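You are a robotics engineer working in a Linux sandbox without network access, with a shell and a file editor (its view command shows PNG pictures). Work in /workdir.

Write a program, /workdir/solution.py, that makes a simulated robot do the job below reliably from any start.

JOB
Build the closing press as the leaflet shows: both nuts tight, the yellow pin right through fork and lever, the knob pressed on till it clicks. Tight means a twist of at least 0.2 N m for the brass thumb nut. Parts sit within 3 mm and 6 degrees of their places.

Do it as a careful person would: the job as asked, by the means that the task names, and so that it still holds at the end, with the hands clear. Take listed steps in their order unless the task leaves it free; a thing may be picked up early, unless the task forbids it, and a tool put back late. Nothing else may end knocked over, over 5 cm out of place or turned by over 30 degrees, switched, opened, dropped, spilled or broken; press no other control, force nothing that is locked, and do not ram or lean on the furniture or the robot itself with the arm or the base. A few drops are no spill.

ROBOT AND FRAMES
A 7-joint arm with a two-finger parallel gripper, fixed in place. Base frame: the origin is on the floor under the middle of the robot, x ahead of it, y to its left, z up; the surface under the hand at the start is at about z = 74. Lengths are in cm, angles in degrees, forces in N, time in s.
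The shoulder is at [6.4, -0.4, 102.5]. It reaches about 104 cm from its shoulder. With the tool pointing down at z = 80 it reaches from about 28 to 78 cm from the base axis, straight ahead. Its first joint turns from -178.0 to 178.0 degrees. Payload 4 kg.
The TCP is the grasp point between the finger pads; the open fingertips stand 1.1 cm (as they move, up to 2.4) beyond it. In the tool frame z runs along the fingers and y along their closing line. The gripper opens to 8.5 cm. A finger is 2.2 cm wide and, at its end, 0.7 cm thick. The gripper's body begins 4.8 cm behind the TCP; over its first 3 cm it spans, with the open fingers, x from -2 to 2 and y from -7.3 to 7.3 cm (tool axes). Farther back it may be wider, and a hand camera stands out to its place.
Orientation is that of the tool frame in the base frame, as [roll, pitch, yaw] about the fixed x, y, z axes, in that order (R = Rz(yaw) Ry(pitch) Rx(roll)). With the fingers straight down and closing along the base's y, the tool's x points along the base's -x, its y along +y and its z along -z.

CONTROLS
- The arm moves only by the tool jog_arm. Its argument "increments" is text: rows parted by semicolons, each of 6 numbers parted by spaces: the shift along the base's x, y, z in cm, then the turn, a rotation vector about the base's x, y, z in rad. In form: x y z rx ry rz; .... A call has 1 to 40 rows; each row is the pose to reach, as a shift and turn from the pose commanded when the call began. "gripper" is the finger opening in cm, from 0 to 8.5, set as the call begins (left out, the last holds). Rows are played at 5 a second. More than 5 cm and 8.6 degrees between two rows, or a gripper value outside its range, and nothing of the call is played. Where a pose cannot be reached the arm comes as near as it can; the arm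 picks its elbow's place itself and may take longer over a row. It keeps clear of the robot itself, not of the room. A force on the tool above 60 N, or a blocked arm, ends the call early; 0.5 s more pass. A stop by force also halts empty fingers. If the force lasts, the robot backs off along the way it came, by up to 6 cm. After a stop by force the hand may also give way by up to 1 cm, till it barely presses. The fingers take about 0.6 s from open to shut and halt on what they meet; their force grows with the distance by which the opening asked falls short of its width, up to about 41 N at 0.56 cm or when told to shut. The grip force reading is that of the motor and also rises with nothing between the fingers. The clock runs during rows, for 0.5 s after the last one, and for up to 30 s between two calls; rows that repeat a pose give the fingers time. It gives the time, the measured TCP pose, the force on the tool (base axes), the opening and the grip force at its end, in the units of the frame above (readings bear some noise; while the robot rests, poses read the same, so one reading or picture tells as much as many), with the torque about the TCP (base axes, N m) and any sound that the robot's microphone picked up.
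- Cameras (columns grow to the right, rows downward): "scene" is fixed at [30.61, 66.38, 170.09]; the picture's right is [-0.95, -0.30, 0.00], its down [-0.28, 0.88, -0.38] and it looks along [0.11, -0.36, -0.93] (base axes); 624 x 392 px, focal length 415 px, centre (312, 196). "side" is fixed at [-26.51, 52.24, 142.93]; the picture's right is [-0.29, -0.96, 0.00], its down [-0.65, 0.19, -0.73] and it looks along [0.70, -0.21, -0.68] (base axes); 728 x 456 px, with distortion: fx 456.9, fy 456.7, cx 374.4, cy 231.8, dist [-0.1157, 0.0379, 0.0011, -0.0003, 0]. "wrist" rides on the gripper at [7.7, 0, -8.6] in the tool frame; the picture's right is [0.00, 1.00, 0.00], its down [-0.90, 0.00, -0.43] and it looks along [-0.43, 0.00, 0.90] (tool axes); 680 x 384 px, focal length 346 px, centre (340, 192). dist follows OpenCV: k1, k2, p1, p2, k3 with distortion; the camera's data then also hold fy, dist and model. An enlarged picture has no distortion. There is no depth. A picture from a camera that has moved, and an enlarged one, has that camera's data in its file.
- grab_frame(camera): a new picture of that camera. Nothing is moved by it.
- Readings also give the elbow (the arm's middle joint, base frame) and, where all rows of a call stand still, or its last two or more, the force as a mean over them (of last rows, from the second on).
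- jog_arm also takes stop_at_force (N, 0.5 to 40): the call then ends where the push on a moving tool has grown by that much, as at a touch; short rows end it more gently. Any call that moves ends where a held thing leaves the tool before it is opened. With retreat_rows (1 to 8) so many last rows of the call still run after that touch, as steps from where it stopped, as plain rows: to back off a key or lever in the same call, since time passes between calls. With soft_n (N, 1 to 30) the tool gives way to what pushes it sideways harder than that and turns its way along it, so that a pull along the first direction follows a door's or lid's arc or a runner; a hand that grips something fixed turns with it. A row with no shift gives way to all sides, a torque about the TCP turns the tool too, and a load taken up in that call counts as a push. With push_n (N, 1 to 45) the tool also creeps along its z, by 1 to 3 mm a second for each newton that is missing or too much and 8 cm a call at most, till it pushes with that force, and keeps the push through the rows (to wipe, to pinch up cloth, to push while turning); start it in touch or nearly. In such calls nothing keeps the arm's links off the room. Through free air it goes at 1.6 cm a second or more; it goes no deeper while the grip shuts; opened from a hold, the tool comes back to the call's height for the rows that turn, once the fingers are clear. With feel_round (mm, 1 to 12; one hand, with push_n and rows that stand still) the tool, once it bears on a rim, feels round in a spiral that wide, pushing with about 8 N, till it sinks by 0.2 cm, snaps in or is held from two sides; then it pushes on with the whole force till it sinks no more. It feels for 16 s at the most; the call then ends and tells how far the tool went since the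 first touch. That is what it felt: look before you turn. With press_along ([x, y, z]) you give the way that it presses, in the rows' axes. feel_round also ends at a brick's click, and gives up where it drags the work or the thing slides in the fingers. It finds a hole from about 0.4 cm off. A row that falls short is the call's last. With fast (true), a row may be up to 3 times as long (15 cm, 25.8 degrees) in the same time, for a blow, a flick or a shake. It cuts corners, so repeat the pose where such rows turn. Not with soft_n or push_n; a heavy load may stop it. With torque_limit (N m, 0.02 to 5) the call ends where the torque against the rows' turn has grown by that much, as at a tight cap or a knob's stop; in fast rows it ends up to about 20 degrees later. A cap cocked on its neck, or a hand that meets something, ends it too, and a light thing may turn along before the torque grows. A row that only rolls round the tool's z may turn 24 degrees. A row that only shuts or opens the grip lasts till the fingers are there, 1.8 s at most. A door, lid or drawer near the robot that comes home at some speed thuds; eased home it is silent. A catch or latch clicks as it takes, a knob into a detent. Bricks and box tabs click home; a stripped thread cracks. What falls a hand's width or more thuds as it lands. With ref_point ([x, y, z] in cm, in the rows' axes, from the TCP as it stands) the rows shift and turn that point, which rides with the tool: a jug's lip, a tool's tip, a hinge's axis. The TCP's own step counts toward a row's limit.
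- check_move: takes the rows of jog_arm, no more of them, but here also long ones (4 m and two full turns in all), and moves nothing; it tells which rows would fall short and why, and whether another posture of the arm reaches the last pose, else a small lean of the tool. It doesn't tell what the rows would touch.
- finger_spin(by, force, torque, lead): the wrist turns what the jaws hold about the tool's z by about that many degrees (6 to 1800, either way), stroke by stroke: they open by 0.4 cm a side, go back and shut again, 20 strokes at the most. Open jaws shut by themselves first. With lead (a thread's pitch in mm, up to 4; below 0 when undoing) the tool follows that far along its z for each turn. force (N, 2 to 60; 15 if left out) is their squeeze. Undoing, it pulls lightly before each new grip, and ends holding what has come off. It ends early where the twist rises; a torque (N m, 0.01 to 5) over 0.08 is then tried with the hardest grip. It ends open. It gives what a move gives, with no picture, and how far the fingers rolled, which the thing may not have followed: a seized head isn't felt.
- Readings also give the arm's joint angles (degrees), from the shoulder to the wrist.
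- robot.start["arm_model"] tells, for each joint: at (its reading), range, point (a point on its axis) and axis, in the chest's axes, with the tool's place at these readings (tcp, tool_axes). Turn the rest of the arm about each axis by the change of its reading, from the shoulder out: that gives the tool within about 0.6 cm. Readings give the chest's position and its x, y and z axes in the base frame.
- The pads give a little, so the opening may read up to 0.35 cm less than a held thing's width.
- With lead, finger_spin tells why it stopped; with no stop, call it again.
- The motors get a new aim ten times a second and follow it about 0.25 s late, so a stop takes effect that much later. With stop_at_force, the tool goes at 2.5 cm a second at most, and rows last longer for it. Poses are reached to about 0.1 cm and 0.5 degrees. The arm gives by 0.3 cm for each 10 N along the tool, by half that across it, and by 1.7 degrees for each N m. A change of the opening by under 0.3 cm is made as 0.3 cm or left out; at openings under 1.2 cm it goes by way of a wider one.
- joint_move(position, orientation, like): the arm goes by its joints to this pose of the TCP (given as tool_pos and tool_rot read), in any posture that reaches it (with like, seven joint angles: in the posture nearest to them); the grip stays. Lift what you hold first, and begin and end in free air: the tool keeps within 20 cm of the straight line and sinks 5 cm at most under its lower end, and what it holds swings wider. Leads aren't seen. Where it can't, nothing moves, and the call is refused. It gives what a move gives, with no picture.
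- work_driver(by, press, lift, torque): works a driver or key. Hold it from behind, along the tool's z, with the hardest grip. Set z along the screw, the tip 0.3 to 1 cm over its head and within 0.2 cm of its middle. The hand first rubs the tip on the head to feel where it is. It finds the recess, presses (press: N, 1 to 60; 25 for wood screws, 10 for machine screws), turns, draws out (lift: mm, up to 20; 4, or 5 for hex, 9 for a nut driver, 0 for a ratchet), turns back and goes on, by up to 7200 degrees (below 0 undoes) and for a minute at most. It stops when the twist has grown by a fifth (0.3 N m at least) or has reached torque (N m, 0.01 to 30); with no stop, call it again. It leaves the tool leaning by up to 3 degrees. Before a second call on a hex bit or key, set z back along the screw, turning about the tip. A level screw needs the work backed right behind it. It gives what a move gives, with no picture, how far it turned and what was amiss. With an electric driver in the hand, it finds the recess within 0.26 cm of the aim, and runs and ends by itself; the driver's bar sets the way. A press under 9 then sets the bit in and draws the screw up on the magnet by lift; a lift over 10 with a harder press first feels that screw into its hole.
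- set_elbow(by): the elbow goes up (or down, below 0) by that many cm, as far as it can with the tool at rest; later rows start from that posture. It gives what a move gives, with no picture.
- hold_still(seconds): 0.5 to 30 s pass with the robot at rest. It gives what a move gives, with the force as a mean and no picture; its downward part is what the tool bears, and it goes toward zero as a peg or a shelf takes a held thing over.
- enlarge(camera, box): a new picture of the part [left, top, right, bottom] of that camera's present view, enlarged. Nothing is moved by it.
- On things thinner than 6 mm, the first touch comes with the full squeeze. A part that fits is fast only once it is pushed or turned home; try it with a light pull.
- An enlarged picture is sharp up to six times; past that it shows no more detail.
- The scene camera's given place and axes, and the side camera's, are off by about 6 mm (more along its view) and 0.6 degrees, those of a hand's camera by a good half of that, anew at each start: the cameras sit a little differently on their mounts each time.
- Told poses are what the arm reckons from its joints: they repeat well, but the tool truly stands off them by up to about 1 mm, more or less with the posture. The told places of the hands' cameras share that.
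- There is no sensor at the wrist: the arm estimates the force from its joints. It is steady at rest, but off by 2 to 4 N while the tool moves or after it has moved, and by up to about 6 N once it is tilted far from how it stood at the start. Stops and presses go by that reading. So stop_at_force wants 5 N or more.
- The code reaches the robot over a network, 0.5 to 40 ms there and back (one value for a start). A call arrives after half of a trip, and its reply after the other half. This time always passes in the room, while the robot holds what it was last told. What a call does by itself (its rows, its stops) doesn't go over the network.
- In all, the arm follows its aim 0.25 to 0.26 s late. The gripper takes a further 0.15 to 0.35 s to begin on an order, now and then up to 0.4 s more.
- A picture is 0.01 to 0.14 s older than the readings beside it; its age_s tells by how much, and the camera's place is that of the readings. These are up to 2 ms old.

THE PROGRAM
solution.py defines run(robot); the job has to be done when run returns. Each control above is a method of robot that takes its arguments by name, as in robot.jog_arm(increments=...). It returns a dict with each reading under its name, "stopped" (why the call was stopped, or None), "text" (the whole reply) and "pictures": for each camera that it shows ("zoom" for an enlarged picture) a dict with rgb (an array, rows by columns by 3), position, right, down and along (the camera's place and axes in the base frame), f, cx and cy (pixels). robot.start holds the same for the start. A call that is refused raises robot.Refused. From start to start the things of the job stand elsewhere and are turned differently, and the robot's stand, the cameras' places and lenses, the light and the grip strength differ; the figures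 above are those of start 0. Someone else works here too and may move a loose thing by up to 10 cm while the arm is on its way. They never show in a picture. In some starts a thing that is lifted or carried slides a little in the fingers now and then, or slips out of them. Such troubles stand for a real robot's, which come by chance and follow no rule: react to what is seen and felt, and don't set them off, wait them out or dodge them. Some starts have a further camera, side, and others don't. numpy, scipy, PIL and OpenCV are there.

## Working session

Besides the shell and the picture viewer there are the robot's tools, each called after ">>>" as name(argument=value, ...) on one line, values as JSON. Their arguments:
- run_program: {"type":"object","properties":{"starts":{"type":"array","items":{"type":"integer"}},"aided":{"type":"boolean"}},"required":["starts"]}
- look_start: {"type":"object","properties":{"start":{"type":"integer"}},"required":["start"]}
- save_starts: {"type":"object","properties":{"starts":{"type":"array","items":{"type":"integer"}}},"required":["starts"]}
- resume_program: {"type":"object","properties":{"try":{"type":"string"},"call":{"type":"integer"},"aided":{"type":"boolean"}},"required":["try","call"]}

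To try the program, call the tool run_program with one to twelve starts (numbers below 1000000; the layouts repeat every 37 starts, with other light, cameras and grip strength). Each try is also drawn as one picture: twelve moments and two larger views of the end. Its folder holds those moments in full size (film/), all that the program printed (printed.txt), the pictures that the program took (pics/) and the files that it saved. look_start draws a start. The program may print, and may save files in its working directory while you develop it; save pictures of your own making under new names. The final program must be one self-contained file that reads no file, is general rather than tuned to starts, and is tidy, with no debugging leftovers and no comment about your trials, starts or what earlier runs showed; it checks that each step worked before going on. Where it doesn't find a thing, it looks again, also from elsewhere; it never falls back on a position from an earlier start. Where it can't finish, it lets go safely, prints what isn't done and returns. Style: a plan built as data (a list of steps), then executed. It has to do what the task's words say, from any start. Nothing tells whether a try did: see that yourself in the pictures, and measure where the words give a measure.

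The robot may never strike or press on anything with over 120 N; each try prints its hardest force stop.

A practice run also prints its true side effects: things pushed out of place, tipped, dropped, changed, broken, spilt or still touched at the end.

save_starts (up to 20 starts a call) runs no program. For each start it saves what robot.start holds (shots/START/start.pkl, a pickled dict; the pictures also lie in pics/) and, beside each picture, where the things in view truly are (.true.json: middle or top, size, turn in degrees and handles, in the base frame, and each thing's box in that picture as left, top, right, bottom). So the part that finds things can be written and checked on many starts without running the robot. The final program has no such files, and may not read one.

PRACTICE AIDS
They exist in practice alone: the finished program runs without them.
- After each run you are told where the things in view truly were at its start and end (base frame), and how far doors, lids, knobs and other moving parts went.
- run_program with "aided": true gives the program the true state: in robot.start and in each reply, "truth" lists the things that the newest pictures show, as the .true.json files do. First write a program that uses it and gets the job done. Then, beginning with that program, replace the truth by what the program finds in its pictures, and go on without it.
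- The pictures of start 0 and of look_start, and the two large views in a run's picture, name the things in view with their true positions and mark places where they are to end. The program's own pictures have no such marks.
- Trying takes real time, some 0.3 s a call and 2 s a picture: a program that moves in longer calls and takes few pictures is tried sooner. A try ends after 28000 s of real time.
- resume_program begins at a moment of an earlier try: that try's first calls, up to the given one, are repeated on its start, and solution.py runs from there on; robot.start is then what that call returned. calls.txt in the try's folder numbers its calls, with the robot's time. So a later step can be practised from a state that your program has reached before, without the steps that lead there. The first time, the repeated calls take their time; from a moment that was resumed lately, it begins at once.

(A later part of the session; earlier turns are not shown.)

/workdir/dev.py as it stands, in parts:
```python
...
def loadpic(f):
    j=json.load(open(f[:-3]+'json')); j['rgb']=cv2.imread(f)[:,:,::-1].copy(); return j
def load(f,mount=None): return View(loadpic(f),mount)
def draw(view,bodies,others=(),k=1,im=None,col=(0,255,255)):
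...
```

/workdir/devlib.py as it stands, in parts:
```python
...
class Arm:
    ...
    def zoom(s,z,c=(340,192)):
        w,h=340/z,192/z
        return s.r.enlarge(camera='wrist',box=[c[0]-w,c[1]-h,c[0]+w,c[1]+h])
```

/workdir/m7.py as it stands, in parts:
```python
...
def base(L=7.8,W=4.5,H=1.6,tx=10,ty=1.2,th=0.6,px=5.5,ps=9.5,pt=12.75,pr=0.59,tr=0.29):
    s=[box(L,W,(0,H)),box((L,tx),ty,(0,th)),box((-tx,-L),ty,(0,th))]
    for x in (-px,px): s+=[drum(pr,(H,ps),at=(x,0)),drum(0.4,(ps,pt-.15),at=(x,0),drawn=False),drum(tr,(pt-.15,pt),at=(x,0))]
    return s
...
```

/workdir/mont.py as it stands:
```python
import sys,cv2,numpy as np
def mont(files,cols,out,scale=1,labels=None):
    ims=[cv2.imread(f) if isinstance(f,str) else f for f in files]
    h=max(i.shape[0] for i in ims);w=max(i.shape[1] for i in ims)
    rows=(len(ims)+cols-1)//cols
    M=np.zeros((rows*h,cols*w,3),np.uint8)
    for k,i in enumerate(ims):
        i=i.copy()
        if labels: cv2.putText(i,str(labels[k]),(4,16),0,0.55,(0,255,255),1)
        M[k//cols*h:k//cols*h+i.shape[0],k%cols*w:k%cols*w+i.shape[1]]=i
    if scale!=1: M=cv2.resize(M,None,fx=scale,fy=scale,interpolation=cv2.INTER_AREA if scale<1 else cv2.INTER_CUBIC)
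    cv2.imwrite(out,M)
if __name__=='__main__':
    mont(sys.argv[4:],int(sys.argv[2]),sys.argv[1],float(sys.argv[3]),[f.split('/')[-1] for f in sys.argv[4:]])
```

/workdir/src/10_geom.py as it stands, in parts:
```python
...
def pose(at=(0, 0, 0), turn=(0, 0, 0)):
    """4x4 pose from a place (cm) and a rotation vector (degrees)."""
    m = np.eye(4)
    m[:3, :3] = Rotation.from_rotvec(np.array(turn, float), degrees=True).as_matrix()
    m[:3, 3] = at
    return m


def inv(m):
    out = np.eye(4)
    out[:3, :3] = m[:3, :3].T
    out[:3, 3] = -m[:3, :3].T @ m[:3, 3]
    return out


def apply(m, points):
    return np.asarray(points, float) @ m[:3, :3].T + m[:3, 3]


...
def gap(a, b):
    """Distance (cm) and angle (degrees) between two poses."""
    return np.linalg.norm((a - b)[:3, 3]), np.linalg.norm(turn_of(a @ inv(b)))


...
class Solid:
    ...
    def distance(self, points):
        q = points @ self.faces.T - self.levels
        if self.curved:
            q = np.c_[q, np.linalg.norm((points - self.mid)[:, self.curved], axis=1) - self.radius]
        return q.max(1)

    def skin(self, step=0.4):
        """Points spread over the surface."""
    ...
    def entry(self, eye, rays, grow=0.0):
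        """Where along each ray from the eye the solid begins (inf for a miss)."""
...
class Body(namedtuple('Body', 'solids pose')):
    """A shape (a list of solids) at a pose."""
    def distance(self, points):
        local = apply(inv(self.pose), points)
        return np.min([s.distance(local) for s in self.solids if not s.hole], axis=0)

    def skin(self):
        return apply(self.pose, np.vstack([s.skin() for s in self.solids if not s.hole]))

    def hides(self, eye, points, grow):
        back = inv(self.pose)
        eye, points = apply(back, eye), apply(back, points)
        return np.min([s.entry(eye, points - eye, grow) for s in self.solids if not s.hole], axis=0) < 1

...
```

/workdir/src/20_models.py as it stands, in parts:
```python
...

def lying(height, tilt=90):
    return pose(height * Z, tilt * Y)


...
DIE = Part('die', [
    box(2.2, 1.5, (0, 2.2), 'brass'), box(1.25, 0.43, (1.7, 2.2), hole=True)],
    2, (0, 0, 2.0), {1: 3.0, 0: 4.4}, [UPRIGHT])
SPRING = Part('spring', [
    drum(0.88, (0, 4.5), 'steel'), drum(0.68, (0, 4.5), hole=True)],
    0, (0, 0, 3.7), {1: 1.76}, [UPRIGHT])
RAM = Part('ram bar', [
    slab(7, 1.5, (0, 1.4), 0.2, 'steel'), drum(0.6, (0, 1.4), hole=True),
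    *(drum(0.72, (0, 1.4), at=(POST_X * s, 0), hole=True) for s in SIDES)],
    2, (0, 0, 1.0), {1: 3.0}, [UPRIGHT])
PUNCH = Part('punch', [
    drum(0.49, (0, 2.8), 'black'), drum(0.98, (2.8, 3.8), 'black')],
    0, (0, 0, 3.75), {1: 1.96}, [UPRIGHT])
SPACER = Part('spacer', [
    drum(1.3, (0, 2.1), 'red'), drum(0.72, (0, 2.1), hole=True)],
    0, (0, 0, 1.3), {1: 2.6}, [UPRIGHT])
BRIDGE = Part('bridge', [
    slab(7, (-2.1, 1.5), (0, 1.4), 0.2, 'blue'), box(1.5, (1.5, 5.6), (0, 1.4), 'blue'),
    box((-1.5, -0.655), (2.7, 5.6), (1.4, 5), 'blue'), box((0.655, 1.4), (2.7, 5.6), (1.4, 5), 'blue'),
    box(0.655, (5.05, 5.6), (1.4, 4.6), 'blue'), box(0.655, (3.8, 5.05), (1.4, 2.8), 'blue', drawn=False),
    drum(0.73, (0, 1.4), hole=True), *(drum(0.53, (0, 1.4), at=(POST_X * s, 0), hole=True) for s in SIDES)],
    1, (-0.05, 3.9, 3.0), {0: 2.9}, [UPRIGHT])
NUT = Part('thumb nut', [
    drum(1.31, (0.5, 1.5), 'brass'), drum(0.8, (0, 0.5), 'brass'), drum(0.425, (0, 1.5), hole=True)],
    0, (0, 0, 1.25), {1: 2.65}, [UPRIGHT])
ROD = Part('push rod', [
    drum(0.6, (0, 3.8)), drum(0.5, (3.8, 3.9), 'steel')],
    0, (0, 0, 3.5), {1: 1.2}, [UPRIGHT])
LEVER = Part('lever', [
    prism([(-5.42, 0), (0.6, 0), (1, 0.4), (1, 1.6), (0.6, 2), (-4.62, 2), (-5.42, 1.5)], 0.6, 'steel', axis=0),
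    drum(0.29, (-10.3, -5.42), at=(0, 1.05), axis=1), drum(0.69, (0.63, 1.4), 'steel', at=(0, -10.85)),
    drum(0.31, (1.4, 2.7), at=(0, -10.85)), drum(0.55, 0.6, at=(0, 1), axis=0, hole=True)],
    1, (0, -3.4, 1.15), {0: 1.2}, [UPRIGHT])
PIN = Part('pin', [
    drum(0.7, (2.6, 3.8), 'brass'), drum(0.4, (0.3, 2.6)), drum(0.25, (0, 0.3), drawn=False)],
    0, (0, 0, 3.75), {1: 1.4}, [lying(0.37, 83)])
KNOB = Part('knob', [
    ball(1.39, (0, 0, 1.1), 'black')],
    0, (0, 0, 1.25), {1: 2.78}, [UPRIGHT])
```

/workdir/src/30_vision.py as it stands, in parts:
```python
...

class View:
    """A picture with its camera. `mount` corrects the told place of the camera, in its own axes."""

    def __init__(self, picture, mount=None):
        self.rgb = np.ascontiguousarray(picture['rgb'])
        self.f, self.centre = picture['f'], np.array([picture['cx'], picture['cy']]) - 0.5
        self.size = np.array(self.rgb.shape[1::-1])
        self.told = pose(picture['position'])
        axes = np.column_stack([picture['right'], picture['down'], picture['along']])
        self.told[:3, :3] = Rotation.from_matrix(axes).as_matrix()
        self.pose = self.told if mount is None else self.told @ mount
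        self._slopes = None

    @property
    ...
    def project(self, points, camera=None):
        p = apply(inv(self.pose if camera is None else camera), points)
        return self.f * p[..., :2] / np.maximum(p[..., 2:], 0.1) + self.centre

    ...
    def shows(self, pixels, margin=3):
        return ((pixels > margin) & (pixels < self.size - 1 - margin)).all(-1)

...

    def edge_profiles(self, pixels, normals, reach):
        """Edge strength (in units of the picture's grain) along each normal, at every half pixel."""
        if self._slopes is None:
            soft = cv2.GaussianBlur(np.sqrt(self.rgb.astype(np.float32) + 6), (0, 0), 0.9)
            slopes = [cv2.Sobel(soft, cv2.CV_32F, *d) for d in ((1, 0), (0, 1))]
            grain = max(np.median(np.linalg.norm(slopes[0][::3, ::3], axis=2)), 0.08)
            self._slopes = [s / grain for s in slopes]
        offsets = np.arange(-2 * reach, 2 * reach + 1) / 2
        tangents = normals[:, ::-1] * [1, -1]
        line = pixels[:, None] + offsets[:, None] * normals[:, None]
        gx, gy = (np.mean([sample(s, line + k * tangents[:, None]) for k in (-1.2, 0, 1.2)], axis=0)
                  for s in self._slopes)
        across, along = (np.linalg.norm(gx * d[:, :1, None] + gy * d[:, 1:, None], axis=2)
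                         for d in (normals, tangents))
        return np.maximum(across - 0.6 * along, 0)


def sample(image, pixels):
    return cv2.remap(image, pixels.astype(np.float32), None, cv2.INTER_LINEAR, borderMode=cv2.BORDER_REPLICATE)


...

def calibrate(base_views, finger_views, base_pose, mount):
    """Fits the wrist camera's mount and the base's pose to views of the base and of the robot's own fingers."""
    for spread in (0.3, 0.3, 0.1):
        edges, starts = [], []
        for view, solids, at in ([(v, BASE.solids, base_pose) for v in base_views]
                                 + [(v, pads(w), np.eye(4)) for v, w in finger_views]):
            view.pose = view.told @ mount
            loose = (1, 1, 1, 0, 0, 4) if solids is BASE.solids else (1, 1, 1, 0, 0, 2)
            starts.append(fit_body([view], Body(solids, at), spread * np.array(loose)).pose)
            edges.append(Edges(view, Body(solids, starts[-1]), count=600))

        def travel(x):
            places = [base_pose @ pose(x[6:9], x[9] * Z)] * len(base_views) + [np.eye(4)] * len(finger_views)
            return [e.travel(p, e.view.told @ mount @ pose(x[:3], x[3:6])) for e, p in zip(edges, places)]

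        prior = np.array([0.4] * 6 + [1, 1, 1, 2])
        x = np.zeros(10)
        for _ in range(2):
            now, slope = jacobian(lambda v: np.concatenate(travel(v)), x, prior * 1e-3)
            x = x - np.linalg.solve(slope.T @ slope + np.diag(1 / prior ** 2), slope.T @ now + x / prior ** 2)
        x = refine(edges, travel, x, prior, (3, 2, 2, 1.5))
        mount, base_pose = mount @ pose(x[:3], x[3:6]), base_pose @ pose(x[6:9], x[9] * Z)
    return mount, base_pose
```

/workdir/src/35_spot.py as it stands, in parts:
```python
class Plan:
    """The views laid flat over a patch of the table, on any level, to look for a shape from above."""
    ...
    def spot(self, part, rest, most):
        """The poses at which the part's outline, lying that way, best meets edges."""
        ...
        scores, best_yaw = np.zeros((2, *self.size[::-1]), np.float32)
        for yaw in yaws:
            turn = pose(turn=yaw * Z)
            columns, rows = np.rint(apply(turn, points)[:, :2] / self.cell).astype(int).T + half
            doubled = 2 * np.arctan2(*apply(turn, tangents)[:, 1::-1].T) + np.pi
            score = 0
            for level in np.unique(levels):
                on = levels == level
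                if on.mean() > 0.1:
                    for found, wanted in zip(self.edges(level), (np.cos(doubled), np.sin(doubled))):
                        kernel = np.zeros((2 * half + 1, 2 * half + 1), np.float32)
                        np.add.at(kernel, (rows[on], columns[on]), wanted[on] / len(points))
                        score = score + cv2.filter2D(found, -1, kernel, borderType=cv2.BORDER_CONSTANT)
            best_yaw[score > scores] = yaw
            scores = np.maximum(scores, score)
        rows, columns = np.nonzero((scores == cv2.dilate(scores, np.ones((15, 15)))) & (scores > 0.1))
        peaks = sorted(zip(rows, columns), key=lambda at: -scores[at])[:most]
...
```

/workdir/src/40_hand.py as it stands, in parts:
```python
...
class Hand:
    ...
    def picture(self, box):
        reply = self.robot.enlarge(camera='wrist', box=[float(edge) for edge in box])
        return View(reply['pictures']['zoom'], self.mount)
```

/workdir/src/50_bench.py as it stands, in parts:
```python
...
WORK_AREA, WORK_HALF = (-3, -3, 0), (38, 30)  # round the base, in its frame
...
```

View /workdir/v/a.png

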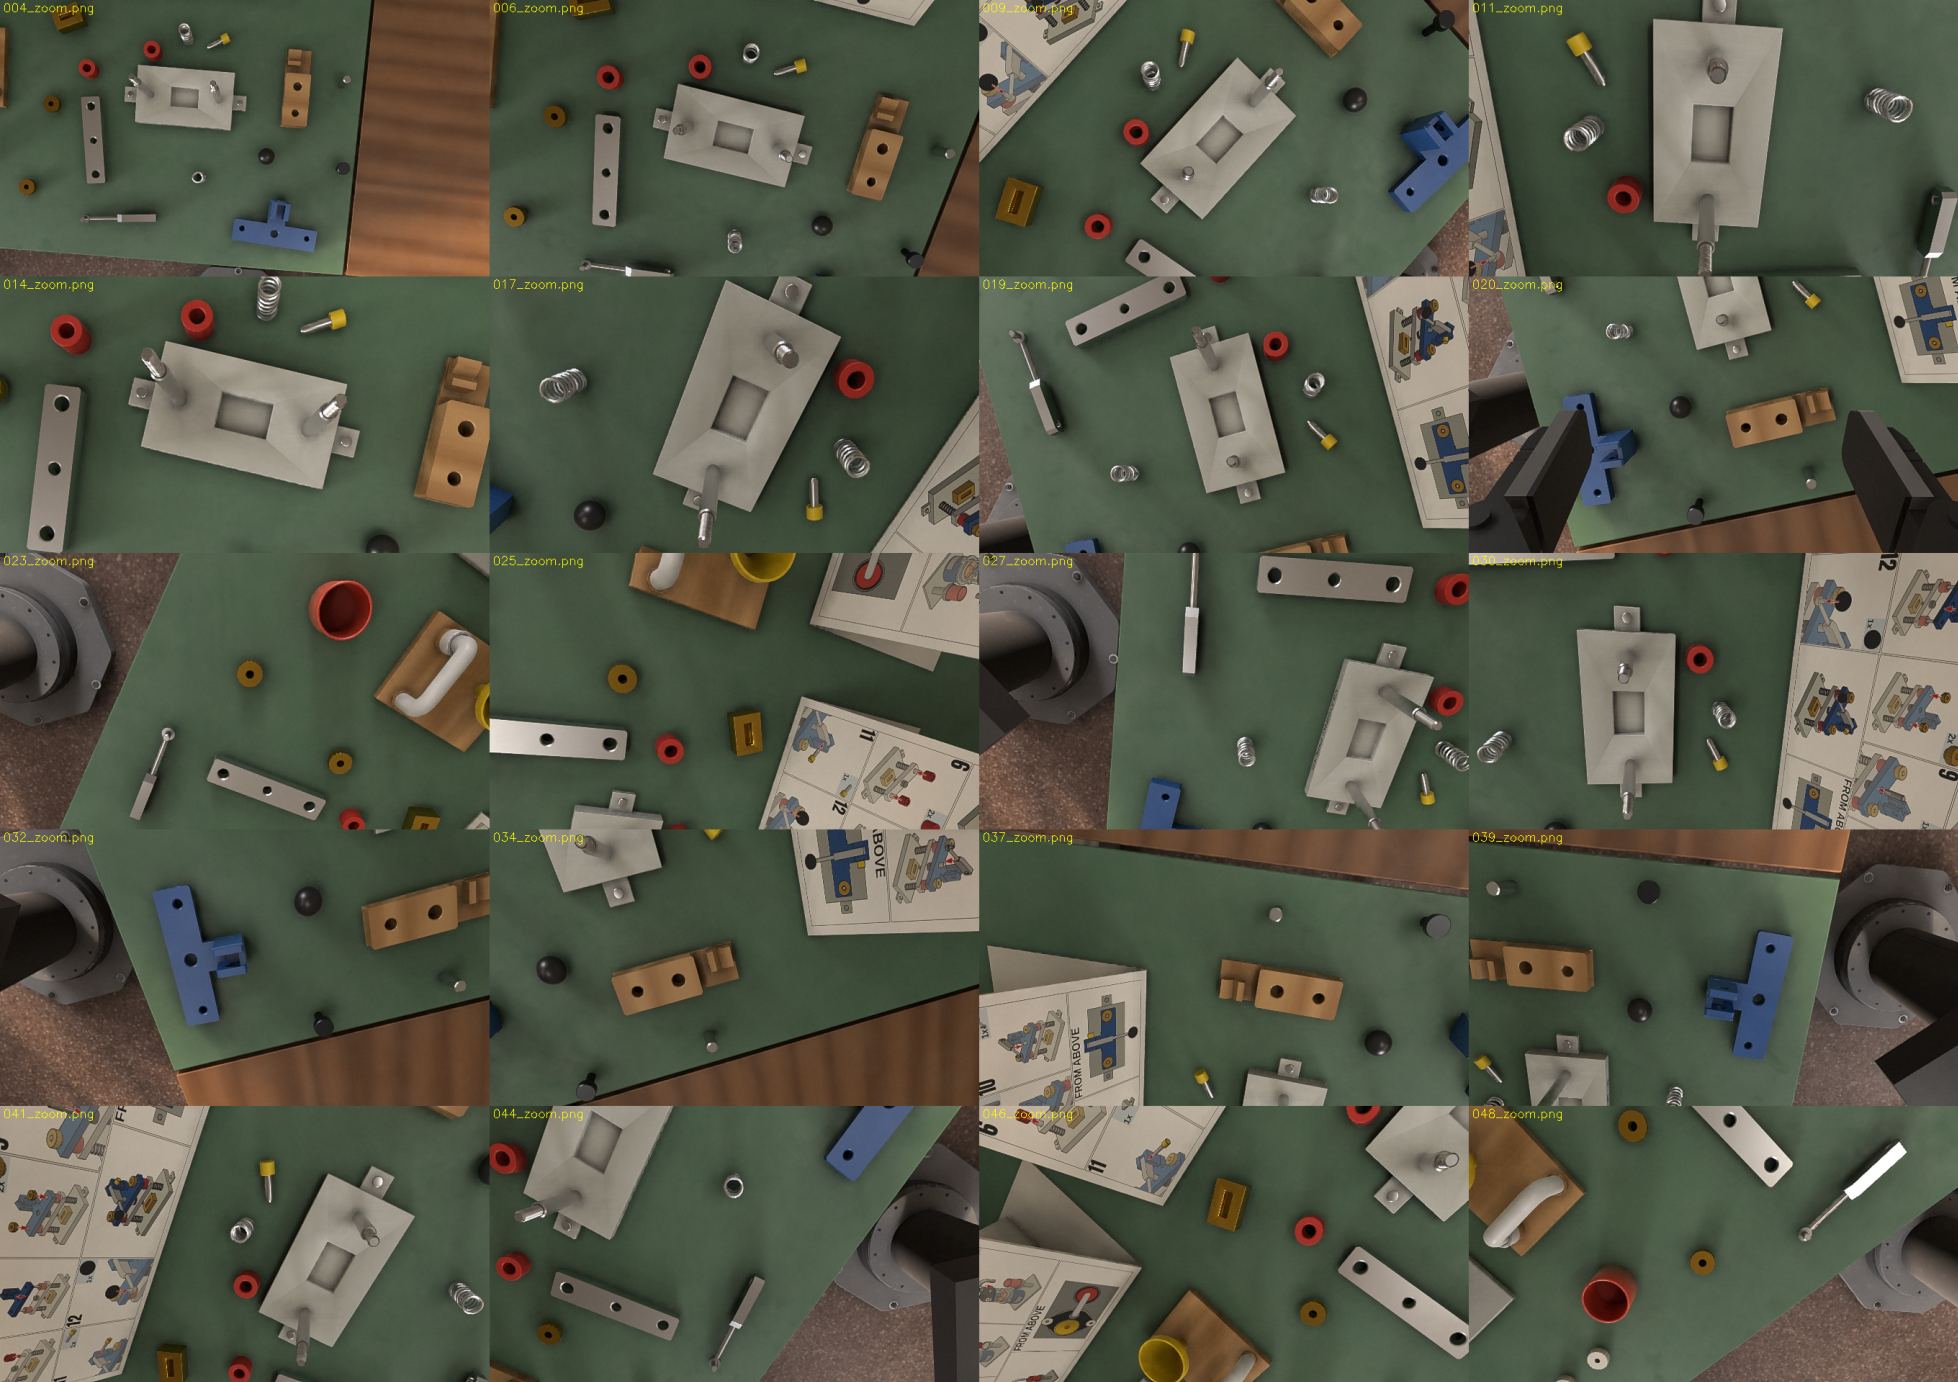

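```bash
cd /workdir; cat >> dev.py <<'E'
KIND={'brass die':DIE,'ram bar':RAM,'black punch':PUNCH,'blue bridge':BRIDGE,'push rod':ROD,'steel lever':LEVER,'yellow pivot pin':PIN,'return spring':SPRING,'red spacer':SPACER,'black ball knob':KNOB,'brass thumb nut':NUT}
def truth_pose(t,z=74.0):
    k=KIND[t['name']]; P=pose([*t['centre'][:2],z],t['yaw']*Z)
    if k is BRIDGE: P=P@pose(-1.75*Y)
    if k is LEVER: P=P@pose(5.25*Y)
    if k is PIN: P=P@pose(-1.89*X)@PIN.rests[0]
    return P
def survey_of(run):
    S=pickle.load(open(f'/workdir/runs/{run}/state.pkl','rb'))
    fs=sorted(glob.glob(f'/workdir/runs/{run}/pics/*zoom.png'))
    S['views']=[load(f,S['mount']) for f in fs[-12:]]; S['cal']=[load(f,S['mount']) for f in fs[-19:-13]]
    S['parts']=[(KIND[t['name']],truth_pose(t,S['frame'][2,3])) for t in S['truth'] if t['name'] in KIND]
    return S
E
cat > t_spot.py <<'E'
from dev import *
import time
for run in sys.argv[1:]:
    S=survey_of(run); t=time.time()
    plan=Plan(S['views'],S['frame']@pose(WORK_AREA),WORK_HALF)
    out=[]
    for k in KIND.values():
        C=plan.spot(k,k.rests[0],8)
        T=[p for kk,p in S['parts'] if kk is k]
        out.append(k.name[:6]+':'+' '.join(('*' if min(gap(p,q)[0] for q in T)<0.7 else '')+'%d'%(100*s) for p,s in C[:5]))
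    print(run,round(time.time()-t,1),' | '.join(out))
E
python3 t_spot.py 011_start{0,7,8,13,16,23,33}
```

```text
011_start0 21.2 die:*72 45 37 36 35 | ram ba:*82 48 42 41 38 | punch:*59 54 51 46 40 | bridge:*68 44 32 26 25 | push r:*65 51 50 43 43 | lever:*56 35 34 33 33 | pin:47 *46 46 46 44 | spring:*57 54 52 *49 48 | spacer:*86 *81 60 59 47 | knob:83 80 72 *67 65 | thumb :*86 *85 73 68 51
011_start7 23.6 die:*75 47 41 39 35 | ram ba:*81 46 41 41 38 | punch:*64 58 55 48 47 | bridge:*65 43 27 27 27 | push r:55 50 *45 45 42 | lever:*57 37 35 35 34 | pin:*53 52 48 48 45 | spring:*58 57 52 *51 50 | spacer:*83 *80 60 54 48 | knob:86 84 *76 74 69 | thumb :*84 *81 74 72 59
011_start8 19.8 die:*73 45 35 35 35 | ram ba:*77 48 43 41 40 | punch:56 54 *52 43 39 | bridge:*68 40 34 27 27 | push r:*58 55 41 39 38 | lever:*60 37 34 33 33 | pin:*56 54 48 47 45 | spring:57 *54 *53 51 47 | spacer:*82 *82 57 56 42 | knob:85 82 *76 72 65 | thumb :*81 *78 71 66 52
011_start13 24.2 die:*71 41 34 32 32 | ram ba:*82 47 42 42 36 | punch:*64 49 48 47 42 | bridge:*71 44 26 25 24 | push r:*61 47 41 41 38 | lever:*60 39 35 34 34 | pin:*56 49 44 44 43 | spring:*54 *53 44 40 40 | spacer:*83 *82 60 51 50 | knob:80 *71 70 66 61 | thumb :*86 *74 65 63 55
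011_start16 23.4 die:*71 46 35 34 34 | ram ba:*79 43 40 39 38 | punch:*57 52 52 44 42 | bridge:*59 41 27 26 26 | push r:*51 39 38 37 34 | lever:*60 34 33 33 31 | pin:54 *52 47 46 45 | spring:*53 *51 49 48 46 | spacer:*82 *80 55 54 45 | knob:82 81 79 *75 68 | thumb :*79 78 *78 71 53
011_start23 23.4 die:*74 44 36 36 35 | ram ba:*85 45 45 41 39 | punch:*62 62 58 43 38 | bridge:*65 45 27 26 25 | push r:*63 50 48 47 42 | lever:*56 37 37 37 36 | pin:*58 51 48 46 45 | spring:*56 *54 51 47 46 | spacer:*82 *80 58 56 46 | knob:86 85 *75 66 63 | thumb :*84 *84 64 61 51
011_start33 25.1 die:*72 45 37 35 33 | ram ba:*75 41 40 40 36 | punch:*65 46 41 36 36 | bridge:*60 43 27 26 23 | push r:*63 45 39 39 38 | lever:*62 36 34 34 33 | pin:*52 45 44 44 42 | spring:*50 42 *41 39 37 | spacer:*85 *85 58 57 55 | knob:81 79 *72 64 57 | thumb :*84 *83 67 67 60
```

```bash
cd /workdir; cat > t_col.py <<'E'
from dev import *
def logs(v,pts):
    px=v.project(pts); px=px[v.shows(px)]
    if len(px)<len(pts): return None
    c=np.log(sample(v.rgb.astype(np.float32),px[None])[0]+3)
    return np.c_[c[:,0]-c[:,1],c[:,2]-c[:,1],c[:,1]]
ring=lambda r,z:[(r*np.cos(a),r*np.sin(a),z) for a in np.arange(8)*np.pi/4]
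PT={'die':[(x,y,2.2) for x in(-1.7,0,1.7) for y in(-1,1)],'ram bar':[(x,y,1.4) for x in(-3,3) for y in(-1,1)],'punch':ring(.5,3.8),'bridge':[(x,y,1.4) for x in(-3,3) for y in(-1,1)],'push rod':ring(.2,3.9),'lever':[(0,y,2) for y in(-4,-3,-2,-1,0)],'pin':[(0,y,3.2) for y in(-.3,0,.3)],'spring':ring(.75,4.3),'spacer':ring(1,2.1),'knob':ring(.6,2.3),'thumb nut':ring(.9,1.5)}
import collections
R=collections.defaultdict(list)
for run in sys.argv[1:]:
    S=survey_of(run); F=S['frame']
    g=[logs(v,apply(F,[(x,y,1.6) for x in(-3,0,3) for y in(-3,3)])) for v in S['cal']]
    G=np.array([np.median(a,0) for a in g]); grey=np.median(G,0)
    M=[]
    for v in S['views']:
        c=np.log(v.rgb[::4,::4].reshape(-1,3)+3.); c=np.c_[c[:,0]-c[:,1],c[:,2]-c[:,1],c[:,1]]-grey
        m=c[(c[:,0]<-0.15)&(c[:,1]<0)]; M.append(np.percentile(m,[2,50,98],axis=0))
        for k,p in S['parts']:
            a=logs(v,apply(p,PT[k.name]))
            if a is not None: R[k.name].append(np.median(a,0)-grey)
        for n,pts in (('rack',[(18.6,y,2.3) for y in(-1,0,1)]),('wood',[(36,y,0) for y in(-10,-5,0)]),('block',[(-31,y,1) for y in(-4,0,2)]),('cup',[(-34.5,-12.4,4.8)])):
            a=logs(v,apply(F,pts))
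            if a is not None: R[n].append(np.median(a,0)-grey)
    print(run,'grey',grey.round(2),G.std(0).round(2),'mat',np.median(M,0).round(2).tolist(),np.std(M,0)[1].round(2))
for n,a in R.items(): print(n,len(a),np.percentile(a,[3,25,50,75,97],axis=0).T.round(2).tolist())
E
python3 t_col.py 011_start{0,7,8,13,16,23,33}
```

```text
011_start0 grey [ 0.03 -0.09  4.85] [0.   0.01 0.05] mat [[-0.29, -0.22, -1.01], [-0.23, -0.16, -0.48], [-0.17, -0.11, -0.26]] [0.01 0.01 0.1 ]
011_start7 grey [ 0.04 -0.08  4.99] [0.   0.   0.06] mat [[-0.27, -0.21, -0.97], [-0.23, -0.15, -0.55], [-0.17, -0.1, -0.37]] [0.01 0.01 0.07]
011_start8 grey [ 0.04 -0.09  5.01] [0.   0.01 0.05] mat [[-0.26, -0.21, -1.07], [-0.22, -0.16, -0.59], [-0.17, -0.11, -0.37]] [0.   0.01 0.05]
011_start13 grey [ 0.04 -0.06  5.06] [0.   0.   0.05] mat [[-0.27, -0.22, -1.09], [-0.22, -0.15, -0.5], [-0.16, -0.11, -0.31]] [0.01 0.01 0.09]
011_start16 grey [ 0.03 -0.02  4.69] [0.   0.   0.06] mat [[-0.29, -0.21, -1.08], [-0.24, -0.15, -0.57], [-0.18, -0.1, -0.39]] [0.   0.01 0.06]
011_start23 grey [-0.02 -0.03  5.12] [0.   0.   0.05] mat [[-0.27, -0.2, -1.06], [-0.23, -0.15, -0.53], [-0.18, -0.1, -0.3]] [0.01 0.01 0.1 ]
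011_start33 grey [ 0.   -0.07  5.06] [0.   0.   0.05] mat [[-0.28, -0.2, -1.15], [-0.23, -0.15, -0.52], [-0.17, -0.11, -0.34]] [0.01 0.01 0.09]
ram bar 29 [[-0.02, 0.0, 0.01, 0.03, 0.05], [-0.02, -0.0, 0.02, 0.03, 0.06], [-0.49, -0.15, -0.04, 0.2, 0.44]]
lever 25 [[-0.05, -0.01, 0.01, 0.02, 0.04], [-0.0, 0.02, 0.03, 0.06, 0.09], [-0.59, -0.22, -0.1, 0.32, 0.55]]
spacer 46 [[0.92, 1.02, 1.1, 1.14, 1.17], [-0.13, -0.1, -0.08, -0.06, -0.04], [-1.3, -1.12, -1.06, -0.98, -0.79]]
thumb nut 65 [[-0.02, 0.26, 0.29, 0.31, 0.34], [-1.42, -1.23, -1.16, -1.05, -0.36], [-0.98, -0.75, -0.56, -0.25, 0.49]]
block 28 [[0.03, 0.21, 0.25, 0.26, 0.32], [-0.44, -0.34, -0.32, -0.28, -0.0], [-0.76, -0.69, -0.64, -0.5, -0.07]]
cup 14 [[1.0, 1.08, 1.31, 1.58, 1.66], [-0.43, -0.37, -0.23, -0.16, -0.14], [-2.69, -2.47, -2.21, -1.88, -1.8]]
die 22 [[0.04, 0.23, 0.28, 0.29, 0.32], [-1.26, -1.18, -1.08, -0.95, -0.49], [-0.85, -0.6, -0.34, 0.06, 0.42]]
pin 33 [[0.14, 0.16, 0.16, 0.17, 0.18], [-1.46, -1.39, -1.26, -1.17, -1.11], [-0.19, -0.08, 0.01, 0.06, 0.12]]
spring 45 [[-0.05, -0.03, -0.02, -0.01, 0.0], [-0.02, 0.01, 0.02, 0.03, 0.05], [-0.47, -0.34, -0.22, -0.09, 0.05]]
knob 30 [[-0.01, 0.0, 0.01, 0.02, 0.03], [-0.0, 0.02, 0.03, 0.04, 0.06], [-1.52, -1.4, -1.35, -1.19, -0.92]]
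punch 26 [[-0.04, -0.02, -0.01, 0.01, 0.02], [0.03, 0.05, 0.07, 0.08, 0.11], [-1.86, -1.54, -1.45, -0.78, -0.35]]
push rod 27 [[-0.03, 0.01, 0.03, 0.03, 0.05], [-0.03, -0.02, -0.0, 0.03, 0.09], [-0.61, -0.39, -0.32, -0.14, 0.49]]
rack 27 [[0.2, 0.25, 0.27, 0.28, 0.3], [-0.4, -0.38, -0.34, -0.31, -0.23], [-0.67, -0.47, -0.36, -0.29, -0.16]]
wood 8 [[0.29, 0.3, 0.31, 0.32, 0.33], [-0.28, -0.27, -0.25, -0.25, -0.25], [-0.83, -0.76, -0.7, -0.66, -0.6]]
bridge 16 [[-0.43, -0.36, -0.3, -0.22, -0.17], [0.32, 0.38, 0.44, 0.47, 0.51], [-0.68, -0.59, -0.51, -0.39, -0.28]]
```

```bash
cd /workdir; python3 - <<'E'
s=open('src/30_vision.py').read()
s=s.replace('''class View:
''','''# Hues as log(red / green) and log(blue / green), against the grey of the press's base.
HUES = {'mat': (-0.23, -0.15), 'steel': (0.01, 0.02), 'red': (0.9, -0.1), 'brass': (0.24, -0.9),
        'blue': (-0.3, 0.42), 'wood': (0.3, -0.3)}
BLACK_BELOW = -0.68


class View:
''')
s=s.replace('''    """A picture with its camera. `mount` corrects the told place of the camera, in its own axes."""

    def __init__(self, picture, mount=None):
        self.rgb = np.ascontiguousarray(picture['rgb'])
''','''    """A picture with its camera. `mount` corrects the told place of the camera; `grey` is its white balance."""

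    def __init__(self, picture, mount=None, grey=None):
        self.rgb, self.grey = np.ascontiguousarray(picture['rgb']), grey
''')
s=s.replace('''    def edge_profiles(self''','''    def tones(self, pixels=None):
        """The two hue values and the log of the brightness, at these pixels or everywhere."""
        soft = cv2.blur(self.rgb, (3, 3))
        logs = np.log((soft if pixels is None else sample(soft, pixels[None])[0]) + np.float32(3))
        return np.stack([logs[..., 0] - logs[..., 1], logs[..., 2] - logs[..., 1], logs[..., 1]], -1)

    def has_colour(self, colour, pixels=None):
        a, b, light = np.moveaxis(self.tones(pixels) - self.grey, -1, 0)
        nearest = np.argmin([(a - u) ** 2 + (b - v) ** 2 for u, v in HUES.values()], axis=0)
        if colour in ('steel', 'black'):
            return (nearest == list(HUES).index('steel')) & ((light < BLACK_BELOW) == (colour == 'black'))
        return nearest == list(HUES).index(colour)

    def edge_profiles(self''')
s=s.replace('''def calibrate(''','''def colour_share(views, body, others=()):
    """How much of what the body shows from above has its colour in the views."""
    hits = []
    for solid in (s for s in body.solids if s.colour):
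        points = solid.skin()
        for hole in (s for s in body.solids if s.hole):
            points = points[hole.distance(points) > 0.05]
        points = apply(body.pose, points)
        points = points[~body.hides(body.pose[:3, 3] + 1000 * Z, points - 0.1 * Z * 0, -0.02)]
        for view in views:
            seen = view.shows(view.project(points))
            for other in (body, *others):
                seen &= ~other.hides(view.eye, points, -0.02)
            if seen.any():
                hits.append(view.has_colour(solid.colour, view.project(points[seen])))
    return float(np.concatenate(hits).mean()) if hits else 0.0


def calibrate(''')
open('src/30_vision.py','w').write(s)
s=open('src/20_models.py').read()
s=s.replace("'grey'","'steel'").replace('''def lying(height, tilt=90):
    return pose(height * Z, tilt * Y)''','''def lying(height, length, tilt=90):
    """A round part on its side: its foot's middle is at that height."""
    return pose((-length / 2, 0, height), tilt * Y)''').replace("lying(0.37, 83)","lying(0.37, 3.8, 83)")
open('src/20_models.py','w').write(s)
s=open('dev.py').read()
s=s.replace("P@pose(-1.89*X)@PIN.rests[0]","P@PIN.rests[0]").replace("def load(f,mount=None): return View(loadpic(f),mount)","def load(f,mount=None,grey=None): return View(loadpic(f),mount,grey)")
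s=s.replace("    S['parts']=","    g=np.median([np.median(v.tones(v.project(apply(S['frame'],[(x,y,1.6) for x in(-3,0,3) for y in(-3,3)]))),0) for v in S['cal']],0)\n    for v in S['views']+S['cal']: v.grey=g\n    S['parts']=")
open('dev.py','w').write(s)
E
```

```text
(no output)
```

```bash
cd /workdir; python3 - <<'E'
import re
s=open('src/30_vision.py').read()
a=s.index('def colour_share'); b=s.index('def calibrate(')
s=s[:a]+'''def colour_share(views, body, others=()):
    """How much of what the body shows from above has its colour in the views."""
    skin, back = body.skin(), inv(body.pose)
    low, high = skin.min(0), skin.max(0)
    spots = low + np.random.default_rng(0).random((500, 3)) * (high - low) * (X + Y)
    eye = apply(back, (low + high) / 2 + 500 * Z)
    rays = apply(back, spots) - eye
    depths = np.array([s.entry(eye, rays, 0.02 if s.hole else -0.04) for s in body.solids])
    hits = []
    for index, solid in enumerate(body.solids):
        on = (depths.argmin(0) == index) & np.isfinite(depths[index])
        if solid.colour and on.any():
            points = apply(body.pose, eye + rays[on] * depths[index, on, None])
            for view in views:
                seen = view.shows(view.project(points))
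                for other in others:
                    seen &= ~other.hides(view.eye, points, 0.03)
                if seen.any():
                    hits.append(view.has_colour(solid.colour, view.project(points[seen])))
    return float(np.concatenate(hits).mean()) if hits else 0.0


'''+s[b:]
s=s.replace('''        soft = cv2.blur(self.rgb, (3, 3))
        logs = np.log((soft if pixels is None else sample(soft, pixels[None])[0]) + np.float32(3))''','''        rgb = cv2.blur(self.rgb, (3, 3)) if pixels is None else sample(self.rgb, pixels[None])[0]
        logs = np.log(rgb + np.float32(3))''')
open('src/30_vision.py','w').write(s)
s=open('src/35_spot.py').read()
s=s.replace("if on.mean() > 0.1:","if on.mean() > 0.15:")
open('src/35_spot.py','w').write(s)
E
cat > t_spot.py <<'E'
from dev import *
import time
for run in sys.argv[1:]:
    S=survey_of(run); t=time.time()
    plans=[Plan(S['views'],S['frame']@pose(WORK_AREA),WORK_HALF,c) for c in (0.14,0.25)]
    out=[]
    for k in KIND.values():
        C=plans[k in (RAM,BRIDGE,LEVER)].spot(k,k.rests[0],10)
        C=sorted([(p,s,colour_share(S['views'],Body(k.solids,p))) for p,s in C],key=lambda c:-c[1]*(0.3+c[2]))
        T=[p for kk,p in S['parts'] if kk is k]
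        out.append(k.name[:6]+':'+' '.join(('*' if min(gap(p,q)[0] for q in T)<0.7 else '')+'%d/%d'%(100*s,100*c) for p,s,c in C[:len(T)+2]))
    print(run,round(time.time()-t,1),' | '.join(out))
E
python3 t_spot.py 011_start{0,7,8,13,16,23,33}
```

```text
011_start0 8.6 die:*71/80 48/0 37/0 | ram ba:*78/100 34/99 33/95 | punch:*58/88 35/47 53/9 | bridge:*49/99 21/50 36/0 | push r:*66/100 45/33 35/50 | lever:*48/93 35/94 35/94 | pin:*47/94 43/6 47/0 | spring:*55/92 *49/81 38/100 38/74 | spacer:*85/97 *79/98 61/0 61/0 | knob:*67/74 83/0 80/0 | thumb :*82/83 *85/62 74/0 69/0
011_start7 8.3 die:*74/86 49/0 41/0 | ram ba:*75/100 38/99 36/95 | punch:*63/87 47/57 40/39 | bridge:*50/99 34/0 20/0 | push r:*45/97 40/48 35/56 | lever:*49/85 36/95 35/91 | pin:*53/93 51/0 48/0 | spring:*57/93 44/100 *52/79 56/54 | spacer:*81/97 *82/93 36/100 62/0 | knob:*77/77 86/0 83/0 | thumb :*80/94 *83/83 75/0 73/0
011_start8 8.2 die:*71/98 48/0 35/1 | ram ba:*71/98 37/98 36/97 | punch:*51/72 38/47 55/22 | bridge:*50/100 33/0 21/14 | push r:*60/99 33/85 32/77 | lever:*51/98 36/95 34/94 | pin:*54/98 53/0 47/0 | spring:*53/90 43/100 *54/64 32/92 | spacer:*83/98 *82/98 36/98 60/0 | knob:*77/85 85/0 82/0 | thumb :*80/97 *78/97 73/0 67/0
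011_start13 8.0 die:*71/83 45/0 33/4 | ram ba:*77/98 34/98 43/70 | punch:*63/70 47/30 50/23 | bridge:*51/99 38/0 20/0 | push r:*60/82 43/33 35/27 | lever:*51/89 35/91 36/62 | pin:*54/97 47/0 46/0 | spring:*51/89 *54/82 39/100 41/78 | spacer:*81/99 *82/96 36/99 62/0 | knob:*71/82 80/0 70/0 | thumb :*84/87 *72/88 67/0 65/0
011_start16 7.9 die:*68/94 46/0 34/2 | ram ba:*71/97 36/99 35/99 | punch:*56/58 50/30 51/19 | bridge:*49/99 34/0 19/0 | push r:*53/98 33/91 30/93 | lever:*52/85 34/93 36/81 | pin:*50/89 43/100 46/13 | spring:45/100 *53/68 *51/64 34/66 | spacer:*83/97 *80/98 35/100 57/0 | knob:*74/82 80/2 82/0 | thumb :*77/97 *78/96 79/0 73/0
011_start23 8.0 die:*72/80 47/0 36/2 | ram ba:*79/100 37/99 37/97 | punch:*61/90 38/49 61/18 | bridge:*49/99 38/0 19/0 | push r:*63/100 37/58 49/32 | lever:*50/97 37/96 36/86 | pin:*57/95 51/0 48/0 | spring:*54/90 *54/79 44/100 47/54 | spacer:*81/98 *79/98 39/97 60/0 | knob:*76/79 86/0 86/0 | thumb :*85/98 *84/98 65/0 63/0
011_start33 7.9 die:*70/93 48/0 37/0 | ram ba:*71/98 34/98 32/99 | punch:*64/73 30/33 47/10 | bridge:*48/98 35/0 21/0 | push r:*63/100 39/50 36/48 | lever:*51/78 36/82 35/84 | pin:*52/96 42/100 43/78 | spring:*52/92 39/99 *40/84 33/92 | spacer:*84/98 *83/95 31/100 61/0 | knob:*71/71 82/0 78/0 | thumb :*83/98 *83/81 69/0 68/0
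```

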